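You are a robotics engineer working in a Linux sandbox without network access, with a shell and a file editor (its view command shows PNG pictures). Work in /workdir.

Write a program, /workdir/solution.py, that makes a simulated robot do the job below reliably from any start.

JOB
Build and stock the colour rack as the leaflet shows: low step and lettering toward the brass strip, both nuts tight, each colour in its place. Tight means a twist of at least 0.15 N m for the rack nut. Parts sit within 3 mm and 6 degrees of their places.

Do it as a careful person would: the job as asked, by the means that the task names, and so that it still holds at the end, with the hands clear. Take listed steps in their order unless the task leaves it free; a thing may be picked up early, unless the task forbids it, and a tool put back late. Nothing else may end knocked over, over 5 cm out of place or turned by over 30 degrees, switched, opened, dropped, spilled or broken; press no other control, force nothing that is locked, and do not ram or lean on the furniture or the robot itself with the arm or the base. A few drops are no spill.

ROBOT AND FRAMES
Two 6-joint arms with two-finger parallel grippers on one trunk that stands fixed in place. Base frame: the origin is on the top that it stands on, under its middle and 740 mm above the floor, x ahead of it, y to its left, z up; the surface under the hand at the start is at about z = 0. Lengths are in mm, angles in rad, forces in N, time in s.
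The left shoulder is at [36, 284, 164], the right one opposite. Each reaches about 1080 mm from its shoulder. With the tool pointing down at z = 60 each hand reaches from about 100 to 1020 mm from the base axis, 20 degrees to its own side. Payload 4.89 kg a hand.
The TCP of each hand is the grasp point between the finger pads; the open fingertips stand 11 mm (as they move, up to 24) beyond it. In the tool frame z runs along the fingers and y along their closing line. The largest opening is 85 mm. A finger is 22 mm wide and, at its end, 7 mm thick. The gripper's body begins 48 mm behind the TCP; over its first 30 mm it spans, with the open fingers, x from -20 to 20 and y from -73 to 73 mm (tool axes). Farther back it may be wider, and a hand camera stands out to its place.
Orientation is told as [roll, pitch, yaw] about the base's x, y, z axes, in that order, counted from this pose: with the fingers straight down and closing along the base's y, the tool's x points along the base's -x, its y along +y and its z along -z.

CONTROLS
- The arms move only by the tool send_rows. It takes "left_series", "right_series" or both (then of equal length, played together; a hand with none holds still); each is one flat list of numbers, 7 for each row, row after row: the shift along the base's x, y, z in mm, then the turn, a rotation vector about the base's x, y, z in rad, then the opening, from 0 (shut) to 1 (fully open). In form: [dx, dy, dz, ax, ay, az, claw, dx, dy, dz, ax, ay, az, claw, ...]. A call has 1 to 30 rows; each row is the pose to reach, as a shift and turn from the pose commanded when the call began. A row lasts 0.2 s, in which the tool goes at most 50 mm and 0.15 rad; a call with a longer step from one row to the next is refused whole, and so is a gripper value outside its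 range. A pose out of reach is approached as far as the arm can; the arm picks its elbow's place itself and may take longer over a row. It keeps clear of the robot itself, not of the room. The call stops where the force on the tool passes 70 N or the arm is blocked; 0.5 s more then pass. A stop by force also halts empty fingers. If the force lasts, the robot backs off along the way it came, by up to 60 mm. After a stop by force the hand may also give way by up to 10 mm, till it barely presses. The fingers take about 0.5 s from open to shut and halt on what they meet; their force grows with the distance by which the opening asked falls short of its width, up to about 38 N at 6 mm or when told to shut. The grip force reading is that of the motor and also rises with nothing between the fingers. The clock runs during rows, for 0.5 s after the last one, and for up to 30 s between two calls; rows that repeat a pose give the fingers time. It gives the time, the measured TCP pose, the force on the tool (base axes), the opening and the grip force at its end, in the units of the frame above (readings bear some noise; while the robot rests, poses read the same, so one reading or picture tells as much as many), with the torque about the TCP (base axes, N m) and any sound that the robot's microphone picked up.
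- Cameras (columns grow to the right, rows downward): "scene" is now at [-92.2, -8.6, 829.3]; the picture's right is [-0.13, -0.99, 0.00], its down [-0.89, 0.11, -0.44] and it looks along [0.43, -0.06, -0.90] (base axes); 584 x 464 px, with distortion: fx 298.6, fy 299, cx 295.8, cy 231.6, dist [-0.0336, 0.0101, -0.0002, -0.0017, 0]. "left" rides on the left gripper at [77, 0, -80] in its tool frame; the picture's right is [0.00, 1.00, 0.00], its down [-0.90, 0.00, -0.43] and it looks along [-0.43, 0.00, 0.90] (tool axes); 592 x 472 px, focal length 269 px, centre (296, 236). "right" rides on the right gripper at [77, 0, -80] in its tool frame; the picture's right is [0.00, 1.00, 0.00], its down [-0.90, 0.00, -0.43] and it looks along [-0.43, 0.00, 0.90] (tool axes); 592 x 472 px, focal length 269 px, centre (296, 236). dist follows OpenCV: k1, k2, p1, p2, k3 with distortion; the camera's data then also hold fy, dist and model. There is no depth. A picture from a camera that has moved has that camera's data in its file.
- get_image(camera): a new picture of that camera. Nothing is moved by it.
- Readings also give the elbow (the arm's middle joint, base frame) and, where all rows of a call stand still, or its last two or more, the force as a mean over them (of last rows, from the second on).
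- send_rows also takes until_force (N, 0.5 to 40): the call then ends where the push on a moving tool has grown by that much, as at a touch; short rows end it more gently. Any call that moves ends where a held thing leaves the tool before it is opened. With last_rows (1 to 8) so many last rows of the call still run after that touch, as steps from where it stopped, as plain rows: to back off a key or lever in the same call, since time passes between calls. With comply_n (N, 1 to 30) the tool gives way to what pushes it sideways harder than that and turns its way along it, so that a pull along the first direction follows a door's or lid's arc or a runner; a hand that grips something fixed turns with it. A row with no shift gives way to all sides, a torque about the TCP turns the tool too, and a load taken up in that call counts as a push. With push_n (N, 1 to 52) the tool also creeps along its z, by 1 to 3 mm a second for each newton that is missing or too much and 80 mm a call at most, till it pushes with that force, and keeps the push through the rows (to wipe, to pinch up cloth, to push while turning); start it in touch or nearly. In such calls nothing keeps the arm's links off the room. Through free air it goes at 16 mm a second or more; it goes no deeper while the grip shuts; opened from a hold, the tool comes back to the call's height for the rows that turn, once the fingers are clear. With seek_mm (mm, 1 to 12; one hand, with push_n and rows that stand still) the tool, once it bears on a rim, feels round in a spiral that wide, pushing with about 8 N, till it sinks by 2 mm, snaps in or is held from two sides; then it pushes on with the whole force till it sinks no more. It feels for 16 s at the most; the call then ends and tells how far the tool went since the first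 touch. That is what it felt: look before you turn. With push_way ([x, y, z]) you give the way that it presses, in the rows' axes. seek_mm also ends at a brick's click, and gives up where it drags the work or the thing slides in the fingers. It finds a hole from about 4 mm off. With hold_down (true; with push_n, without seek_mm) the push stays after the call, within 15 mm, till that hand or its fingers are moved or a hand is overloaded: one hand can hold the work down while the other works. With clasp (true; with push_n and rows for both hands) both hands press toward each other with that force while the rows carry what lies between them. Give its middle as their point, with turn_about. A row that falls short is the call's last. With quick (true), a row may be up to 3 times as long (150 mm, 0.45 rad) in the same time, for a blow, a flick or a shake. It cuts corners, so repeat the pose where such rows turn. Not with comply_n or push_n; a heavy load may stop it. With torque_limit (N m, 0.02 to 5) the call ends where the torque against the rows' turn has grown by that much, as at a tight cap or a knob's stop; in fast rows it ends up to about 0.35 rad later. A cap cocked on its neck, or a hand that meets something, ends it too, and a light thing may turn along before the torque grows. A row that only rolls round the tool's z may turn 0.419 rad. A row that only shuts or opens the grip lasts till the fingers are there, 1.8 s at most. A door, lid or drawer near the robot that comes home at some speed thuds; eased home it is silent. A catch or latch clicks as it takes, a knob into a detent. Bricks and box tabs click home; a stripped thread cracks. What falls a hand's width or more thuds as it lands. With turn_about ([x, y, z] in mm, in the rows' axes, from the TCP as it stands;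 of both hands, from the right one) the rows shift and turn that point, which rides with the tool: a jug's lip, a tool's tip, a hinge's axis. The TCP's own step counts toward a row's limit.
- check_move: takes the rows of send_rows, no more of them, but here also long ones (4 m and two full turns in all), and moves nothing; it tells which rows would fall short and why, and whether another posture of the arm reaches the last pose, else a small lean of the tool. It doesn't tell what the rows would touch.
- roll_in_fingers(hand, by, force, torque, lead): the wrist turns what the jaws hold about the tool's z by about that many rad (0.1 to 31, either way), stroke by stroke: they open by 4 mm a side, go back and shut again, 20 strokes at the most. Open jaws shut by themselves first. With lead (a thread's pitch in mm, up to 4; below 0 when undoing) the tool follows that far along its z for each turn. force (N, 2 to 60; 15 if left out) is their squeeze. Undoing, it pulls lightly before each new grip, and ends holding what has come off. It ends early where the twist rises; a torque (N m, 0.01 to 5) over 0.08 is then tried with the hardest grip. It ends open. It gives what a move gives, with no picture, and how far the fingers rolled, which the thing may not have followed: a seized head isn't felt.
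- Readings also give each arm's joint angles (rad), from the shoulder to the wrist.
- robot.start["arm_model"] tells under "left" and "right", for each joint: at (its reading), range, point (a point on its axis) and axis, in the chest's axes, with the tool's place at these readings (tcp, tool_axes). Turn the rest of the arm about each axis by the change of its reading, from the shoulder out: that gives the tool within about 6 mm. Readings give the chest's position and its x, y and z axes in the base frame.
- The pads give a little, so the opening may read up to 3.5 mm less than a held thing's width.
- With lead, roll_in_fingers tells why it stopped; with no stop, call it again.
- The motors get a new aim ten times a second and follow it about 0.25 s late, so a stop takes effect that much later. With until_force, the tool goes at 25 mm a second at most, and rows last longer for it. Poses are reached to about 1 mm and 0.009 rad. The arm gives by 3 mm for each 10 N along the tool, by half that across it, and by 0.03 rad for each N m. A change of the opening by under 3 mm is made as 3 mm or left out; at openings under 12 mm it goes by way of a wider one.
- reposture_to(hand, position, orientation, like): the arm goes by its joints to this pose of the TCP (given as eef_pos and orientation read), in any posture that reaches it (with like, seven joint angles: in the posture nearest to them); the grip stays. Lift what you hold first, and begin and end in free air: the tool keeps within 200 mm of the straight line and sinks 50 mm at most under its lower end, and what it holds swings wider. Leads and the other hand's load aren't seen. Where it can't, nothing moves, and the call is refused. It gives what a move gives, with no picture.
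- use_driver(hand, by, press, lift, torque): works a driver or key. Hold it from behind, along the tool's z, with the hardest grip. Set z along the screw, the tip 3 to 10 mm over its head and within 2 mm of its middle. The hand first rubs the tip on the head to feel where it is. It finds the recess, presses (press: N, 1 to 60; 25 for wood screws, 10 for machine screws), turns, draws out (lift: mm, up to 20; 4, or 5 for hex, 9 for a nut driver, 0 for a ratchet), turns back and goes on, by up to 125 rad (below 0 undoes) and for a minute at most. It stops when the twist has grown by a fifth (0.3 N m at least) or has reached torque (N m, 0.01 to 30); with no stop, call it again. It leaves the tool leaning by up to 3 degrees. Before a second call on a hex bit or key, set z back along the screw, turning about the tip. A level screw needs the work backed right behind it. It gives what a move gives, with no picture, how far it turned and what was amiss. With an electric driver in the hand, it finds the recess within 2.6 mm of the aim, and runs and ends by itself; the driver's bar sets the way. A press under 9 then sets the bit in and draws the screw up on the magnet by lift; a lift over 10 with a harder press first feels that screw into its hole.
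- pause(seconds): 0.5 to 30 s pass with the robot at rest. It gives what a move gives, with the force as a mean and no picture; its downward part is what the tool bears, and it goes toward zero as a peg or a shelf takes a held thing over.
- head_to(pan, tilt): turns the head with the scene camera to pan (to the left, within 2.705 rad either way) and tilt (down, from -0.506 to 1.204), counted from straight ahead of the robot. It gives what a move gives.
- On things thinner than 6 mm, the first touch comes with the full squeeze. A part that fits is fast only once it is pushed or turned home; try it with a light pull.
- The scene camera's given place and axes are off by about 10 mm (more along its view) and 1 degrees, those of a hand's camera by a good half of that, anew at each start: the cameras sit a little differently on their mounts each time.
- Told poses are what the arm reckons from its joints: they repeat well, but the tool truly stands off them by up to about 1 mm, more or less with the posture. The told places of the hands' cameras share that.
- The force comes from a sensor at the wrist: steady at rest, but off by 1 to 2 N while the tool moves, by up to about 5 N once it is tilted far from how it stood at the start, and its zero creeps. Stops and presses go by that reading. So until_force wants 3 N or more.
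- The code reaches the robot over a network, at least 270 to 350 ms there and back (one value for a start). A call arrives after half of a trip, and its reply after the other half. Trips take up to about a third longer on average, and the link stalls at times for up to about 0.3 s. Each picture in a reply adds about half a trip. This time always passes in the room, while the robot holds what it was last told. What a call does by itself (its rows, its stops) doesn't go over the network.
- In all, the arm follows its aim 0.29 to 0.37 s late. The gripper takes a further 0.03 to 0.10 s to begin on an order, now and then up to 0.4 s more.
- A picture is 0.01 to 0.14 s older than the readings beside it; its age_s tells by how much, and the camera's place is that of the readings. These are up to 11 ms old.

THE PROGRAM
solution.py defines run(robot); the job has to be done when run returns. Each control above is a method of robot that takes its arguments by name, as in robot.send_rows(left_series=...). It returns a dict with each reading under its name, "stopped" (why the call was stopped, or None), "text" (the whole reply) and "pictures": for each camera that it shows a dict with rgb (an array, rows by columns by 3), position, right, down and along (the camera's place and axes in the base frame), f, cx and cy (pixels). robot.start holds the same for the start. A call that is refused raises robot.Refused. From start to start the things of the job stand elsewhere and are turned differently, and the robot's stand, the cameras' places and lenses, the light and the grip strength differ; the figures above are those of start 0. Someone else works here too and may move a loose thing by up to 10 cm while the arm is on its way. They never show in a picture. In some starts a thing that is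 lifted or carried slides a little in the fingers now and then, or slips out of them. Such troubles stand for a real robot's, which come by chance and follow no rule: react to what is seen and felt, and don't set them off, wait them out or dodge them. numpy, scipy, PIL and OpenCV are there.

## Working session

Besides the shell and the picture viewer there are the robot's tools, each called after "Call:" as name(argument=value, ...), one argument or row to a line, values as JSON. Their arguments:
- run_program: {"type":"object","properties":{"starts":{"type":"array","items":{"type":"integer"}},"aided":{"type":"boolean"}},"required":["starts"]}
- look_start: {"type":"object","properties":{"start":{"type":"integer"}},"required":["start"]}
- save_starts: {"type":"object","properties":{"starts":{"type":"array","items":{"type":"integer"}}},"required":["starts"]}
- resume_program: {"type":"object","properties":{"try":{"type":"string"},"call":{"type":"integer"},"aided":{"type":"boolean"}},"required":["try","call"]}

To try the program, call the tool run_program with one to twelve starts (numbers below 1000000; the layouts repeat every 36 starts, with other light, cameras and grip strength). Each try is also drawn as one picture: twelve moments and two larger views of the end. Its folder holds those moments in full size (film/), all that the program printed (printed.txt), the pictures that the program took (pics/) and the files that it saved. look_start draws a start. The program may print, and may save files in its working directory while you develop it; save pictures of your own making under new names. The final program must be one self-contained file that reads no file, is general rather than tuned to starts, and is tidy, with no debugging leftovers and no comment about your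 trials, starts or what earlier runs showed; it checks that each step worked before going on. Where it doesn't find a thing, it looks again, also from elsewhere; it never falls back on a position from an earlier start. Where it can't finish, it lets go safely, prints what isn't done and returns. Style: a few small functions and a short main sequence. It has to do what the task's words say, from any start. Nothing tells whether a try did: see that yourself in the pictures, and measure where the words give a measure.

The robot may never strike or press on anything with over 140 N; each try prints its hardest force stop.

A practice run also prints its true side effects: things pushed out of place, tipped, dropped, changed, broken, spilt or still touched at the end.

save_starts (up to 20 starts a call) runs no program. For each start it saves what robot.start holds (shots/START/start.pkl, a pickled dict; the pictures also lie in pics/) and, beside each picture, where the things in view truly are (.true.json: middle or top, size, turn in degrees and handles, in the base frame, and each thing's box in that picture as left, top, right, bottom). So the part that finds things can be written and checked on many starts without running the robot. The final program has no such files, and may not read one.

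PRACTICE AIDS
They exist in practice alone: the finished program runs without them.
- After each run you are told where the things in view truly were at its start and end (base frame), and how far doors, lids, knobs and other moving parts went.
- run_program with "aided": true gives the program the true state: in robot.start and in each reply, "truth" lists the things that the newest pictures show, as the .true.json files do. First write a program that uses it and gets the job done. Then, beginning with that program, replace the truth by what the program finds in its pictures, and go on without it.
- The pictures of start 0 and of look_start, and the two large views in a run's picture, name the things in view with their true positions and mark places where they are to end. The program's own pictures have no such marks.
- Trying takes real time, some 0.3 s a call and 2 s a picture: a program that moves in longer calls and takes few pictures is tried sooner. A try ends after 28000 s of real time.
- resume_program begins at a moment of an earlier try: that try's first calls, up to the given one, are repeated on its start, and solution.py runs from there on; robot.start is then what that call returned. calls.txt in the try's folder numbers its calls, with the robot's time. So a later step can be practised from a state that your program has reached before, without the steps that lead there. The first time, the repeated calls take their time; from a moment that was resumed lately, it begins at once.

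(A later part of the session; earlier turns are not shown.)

View /workdir/tmp/endA.png

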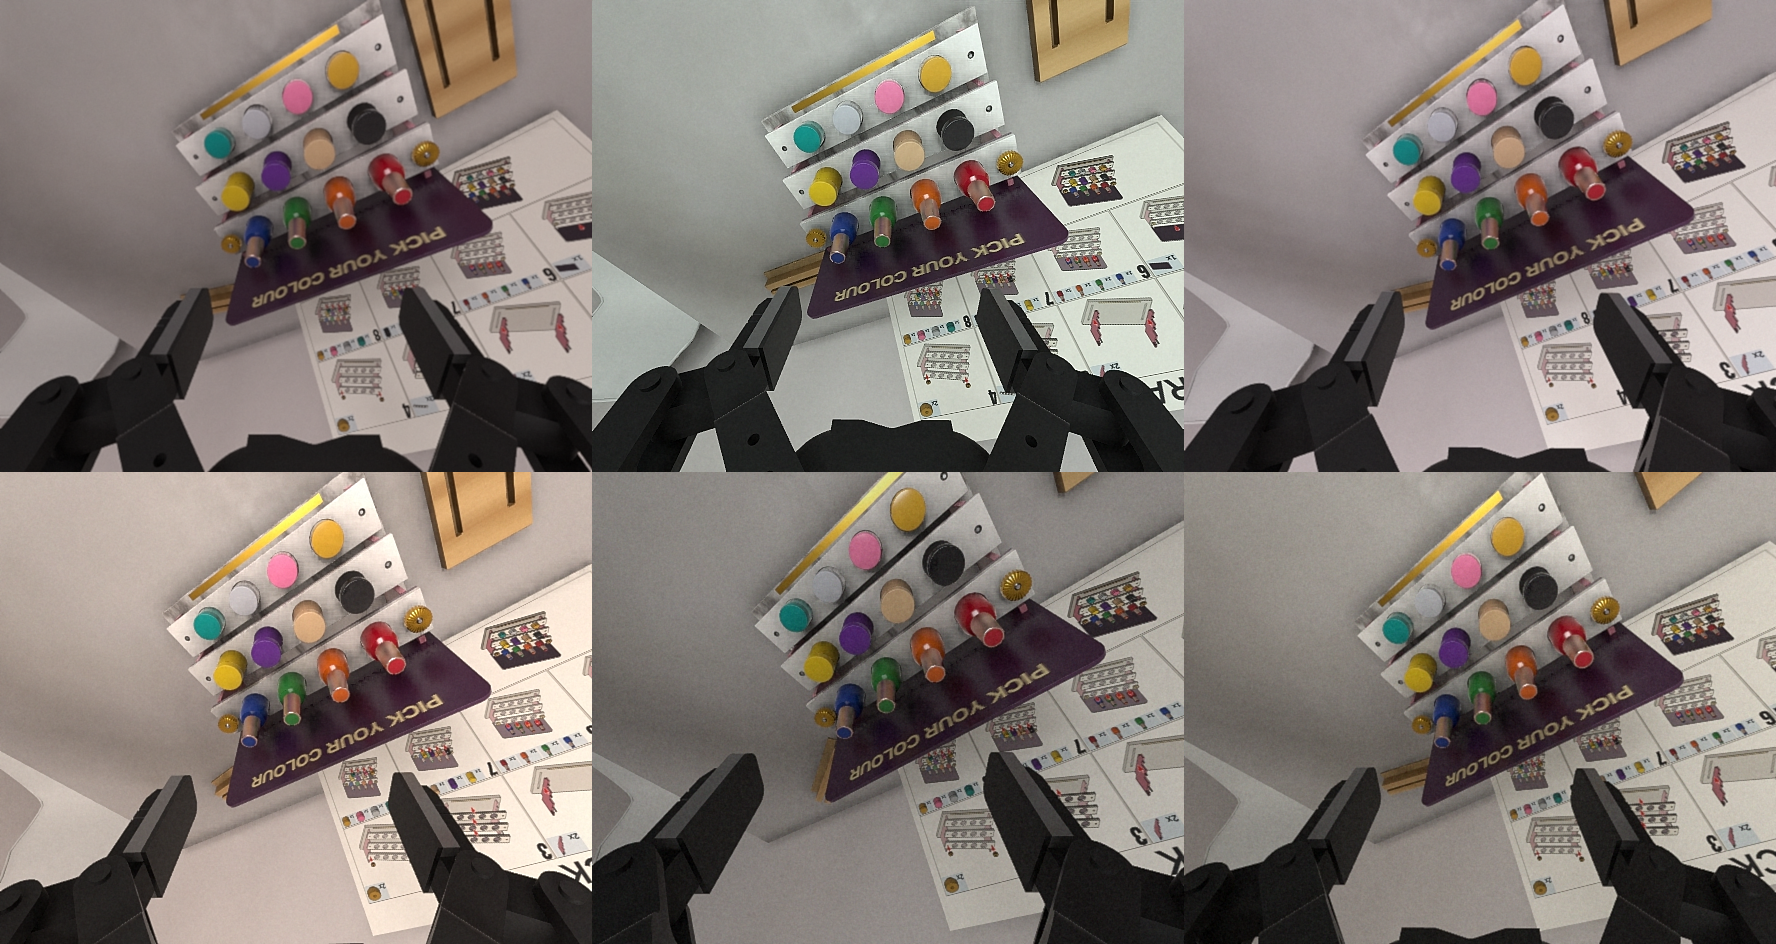

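View /workdir/tmp/endB.png

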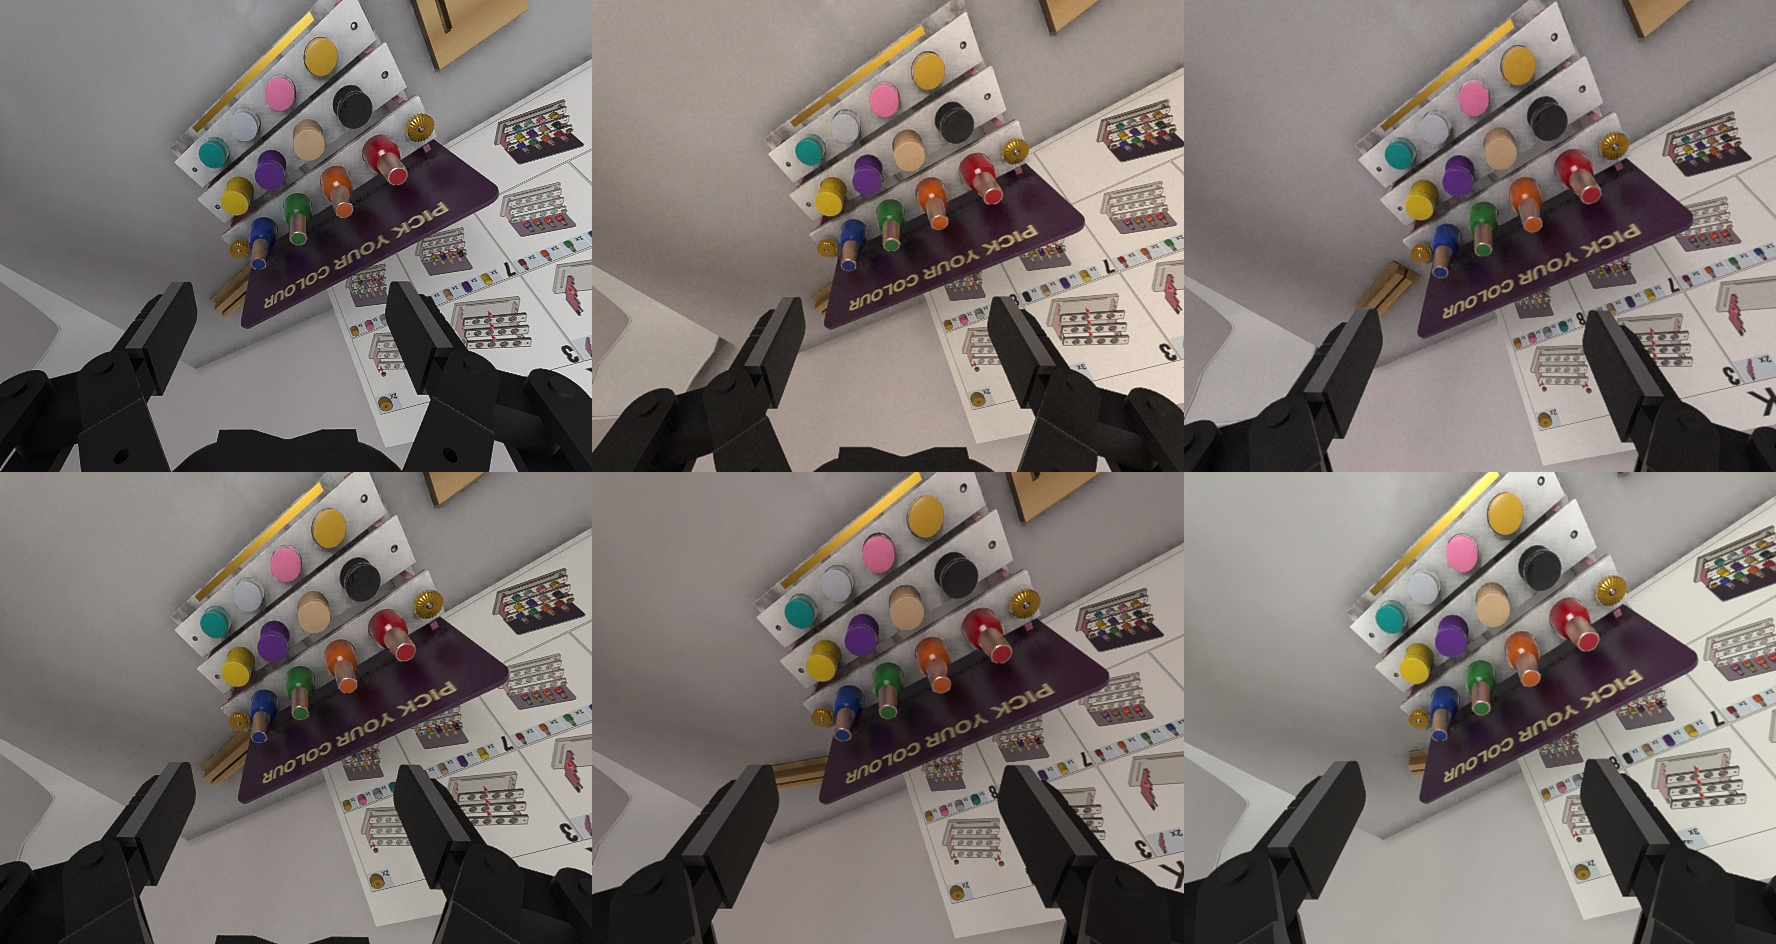

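```bash
cd /workdir; head -5 runs/061_start24/calls.txt | cut -c1-250; grep -n "torque" solution.py | head -20; for s in 24 25 26 27 28 29 30 31 32 33 34 35; do echo "== $s"; grep -i -E "torque|twist|roll_in" runs/061_start$s/calls.txt | cut -c1-260 | tail -8; done
python3 - <<'E'
import cv2
im=cv2.imread('runs/061_start24/pics/829_right.png')
c=im[0:200,0:240]
cv2.imwrite('tmp/leaf.png',cv2.resize(c,None,fx=4,fy=4,interpolation=cv2.INTER_CUBIC))
E
```

```text
1 0.3 s check_move
2 7.3 s send_rows
3 11.4 s send_rows
4 11.7 s check_move
5 14.3 s send_rows
1087:    def roll(self, angle, torque, lead):
1088:        """Screw down what stands between the fingers. Gives whether it took the torque."""
1089:        self.reply = self.robot.roll_in_fingers(hand=self.name, by=angle, force=60, torque=float(torque), lead=lead)
1091:        return 'torque asked for' in (self.reply['stopped'] or '')
1185:TIGHT, NIP = .16, .3        # the least torque in N m that a nut must take, and the most that it is given
1636:        """Run a nut down its stud until it takes the torque, then nip it up as far as the fingers hold."""
1639:        for torque in np.linspace(TIGHT + .03, TIGHT, 7):
1640:            tight = arm.roll(25, torque, THREAD)
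== 24
282 702.5 s roll_in_fingers
283 769.1 s roll_in_fingers
285 810.6 s roll_in_fingers
287 827.0 s roll_in_fingers
345 1031.5 s roll_in_fingers
346 1098.0 s roll_in_fingers
347 1125.1 s roll_in_fingers
348 1138.5 s roll_in_fingers
== 25
314 692.4 s roll_in_fingers
315 758.8 s roll_in_fingers
316 795.1 s roll_in_fingers
318 811.0 s roll_in_fingers
340 920.5 s roll_in_fingers
341 985.6 s roll_in_fingers
342 1011.6 s roll_in_fingers
343 1025.1 s roll_in_fingers
== 26
283 668.7 s roll_in_fingers
284 735.4 s roll_in_fingers
285 772.5 s roll_in_fingers
286 785.9 s roll_in_fingers
308 893.5 s roll_in_fingers
309 958.2 s roll_in_fingers
310 994.9 s roll_in_fingers
312 1009.5 s roll_in_fingers
== 27
247 597.3 s roll_in_fingers
248 661.9 s roll_in_fingers
249 698.8 s roll_in_fingers
251 715.4 s roll_in_fingers
273 821.9 s roll_in_fingers
274 888.2 s roll_in_fingers
275 925.3 s roll_in_fingers
276 938.8 s roll_in_fingers
== 28
253 609.6 s roll_in_fingers
254 676.6 s roll_in_fingers
255 714.8 s roll_in_fingers
256 724.0 s roll_in_fingers
280 840.3 s roll_in_fingers
281 907.1 s roll_in_fingers
282 945.0 s roll_in_fingers
284 958.0 s roll_in_fingers
== 29
245 590.0 s roll_in_fingers
246 655.4 s roll_in_fingers
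247 692.7 s roll_in_fingers
249 703.3 s roll_in_fingers
358 941.4 s roll_in_fingers
359 1007.2 s roll_in_fingers
360 1044.8 s roll_in_fingers
361 1053.7 s roll_in_fingers
== 30
314 687.1 s roll_in_fingers
315 752.1 s roll_in_fingers
316 789.7 s roll_in_fingers
317 807.4 s roll_in_fingers
339 911.8 s roll_in_fingers
340 976.2 s roll_in_fingers
341 1013.1 s roll_in_fingers
343 1023.8 s roll_in_fingers
== 31
237 562.2 s roll_in_fingers
238 626.1 s roll_in_fingers
239 663.0 s roll_in_fingers
240 675.5 s roll_in_fingers
262 777.9 s roll_in_fingers
263 843.2 s roll_in_fingers
264 879.7 s roll_in_fingers
265 892.8 s roll_in_fingers
== 32
250 584.3 s roll_in_fingers
251 649.5 s roll_in_fingers
252 686.1 s roll_in_fingers
254 702.2 s roll_in_fingers
276 807.0 s roll_in_fingers
277 873.8 s roll_in_fingers
278 910.9 s roll_in_fingers
279 924.2 s roll_in_fingers
== 33
305 720.3 s roll_in_fingers
306 787.2 s roll_in_fingers
307 825.2 s roll_in_fingers
309 836.4 s roll_in_fingers
378 1067.4 s roll_in_fingers
379 1134.3 s roll_in_fingers
381 1175.7 s roll_in_fingers
383 1185.9 s roll_in_fingers
== 34
298 643.0 s roll_in_fingers
299 711.2 s roll_in_fingers
300 748.9 s roll_in_fingers
301 762.7 s roll_in_fingers
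323 869.6 s roll_in_fingers
324 936.4 s roll_in_fingers
326 976.6 s roll_in_fingers
328 990.9 s roll_in_fingers
== 35
280 653.5 s roll_in_fingers
281 718.1 s roll_in_fingers
282 755.2 s roll_in_fingers
283 767.9 s roll_in_fingers
309 895.7 s roll_in_fingers
310 960.3 s roll_in_fingers
311 986.2 s roll_in_fingers
312 999.3 s roll_in_fingers
```

View /workdir/tmp/leaf.png

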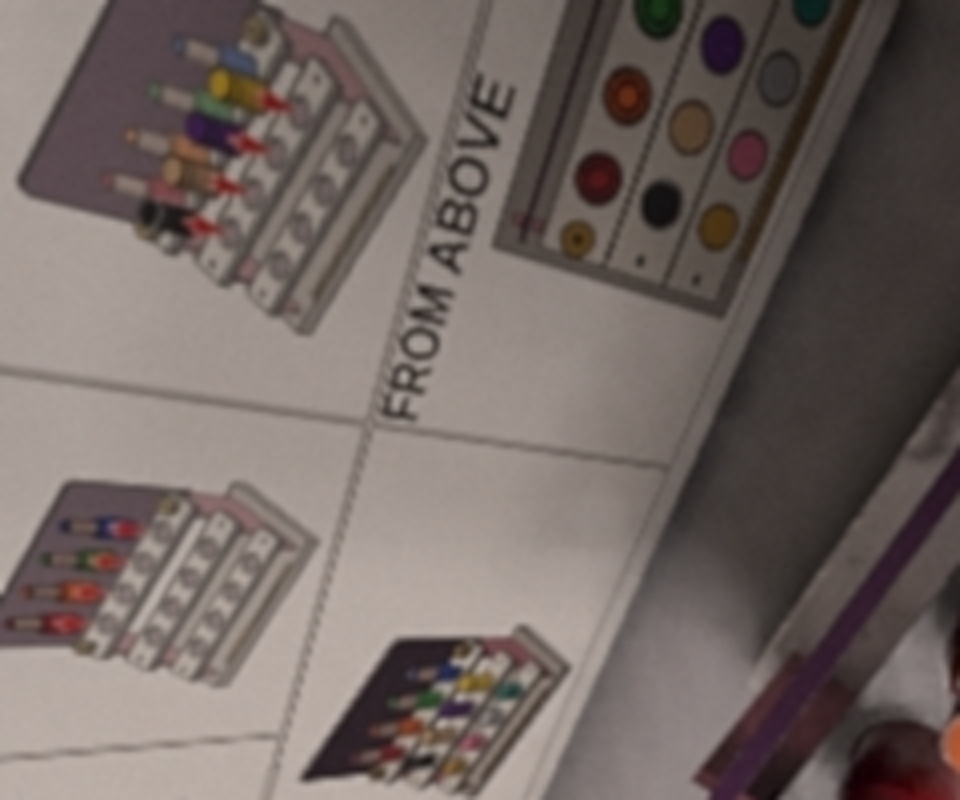

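```bash
cd /workdir; sed -n 1085,1093p solution.py; sed -n 1632,1660p solution.py; grep -n -E "open\(|pickle|imwrite|imread|truth|\.json" solution.py; python3 -m py_compile solution.py && echo compiles
```

```text
        self.press(0)

    def roll(self, angle, torque, lead):
        """Screw down what stands between the fingers. Gives whether it took the torque."""
        self.reply = self.robot.roll_in_fingers(hand=self.name, by=angle, force=60, torque=float(torque), lead=lead)
        self.aim = self.pose
        return 'torque asked for' in (self.reply['stopped'] or '')

    def polar(self, pose):
        arm.go(shift @ arm.aim @ frame(yaw=.5))
        side.pose = shift @ side.pose

    def tighten(self, arm, part):
        """Run a nut down its stud until it takes the torque, then nip it up as far as the fingers hold."""
        seat = (self.world.target(part) @ inv(arm.grip))[2, 3]
        part.pose, arm.load, arm.grip = self.world.target(part), None, None
        for torque in np.linspace(TIGHT + .03, TIGHT, 7):
            tight = arm.roll(25, torque, THREAD)
            if arm.pose[2, 3] < seat - 1:
                arm.go(raised(arm.aim, seat + 1 - arm.pose[2, 3]))
            if tight:
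                return arm.roll(1.5, NIP, THREAD)
        raise Trouble('it does not get tight')

    @staticmethod
    def release(arm, part):
        """Open the fingers and draw them back."""
        if arm.load:
            part.pose = arm.pose @ arm.grip
        width, arm.load, arm.grip, arm.hold = arm.hold.width, None, None, None
        arm.set_opening(max(width + RELEASE, 14))
        arm.go(withdrawn(arm.aim, overlap(part, arm.aim, width) + 20), 15.)

    def put(self, arm, part, pose):
        """Set a held part down outside the rack."""
        height = part.kind.entry + 35
        self.travel(arm, raised(pose @ inv(arm.grip), height))
        self.lower(arm, self.align(arm, pose, height), 3 if part.kind.stand else 10)
compiles
```

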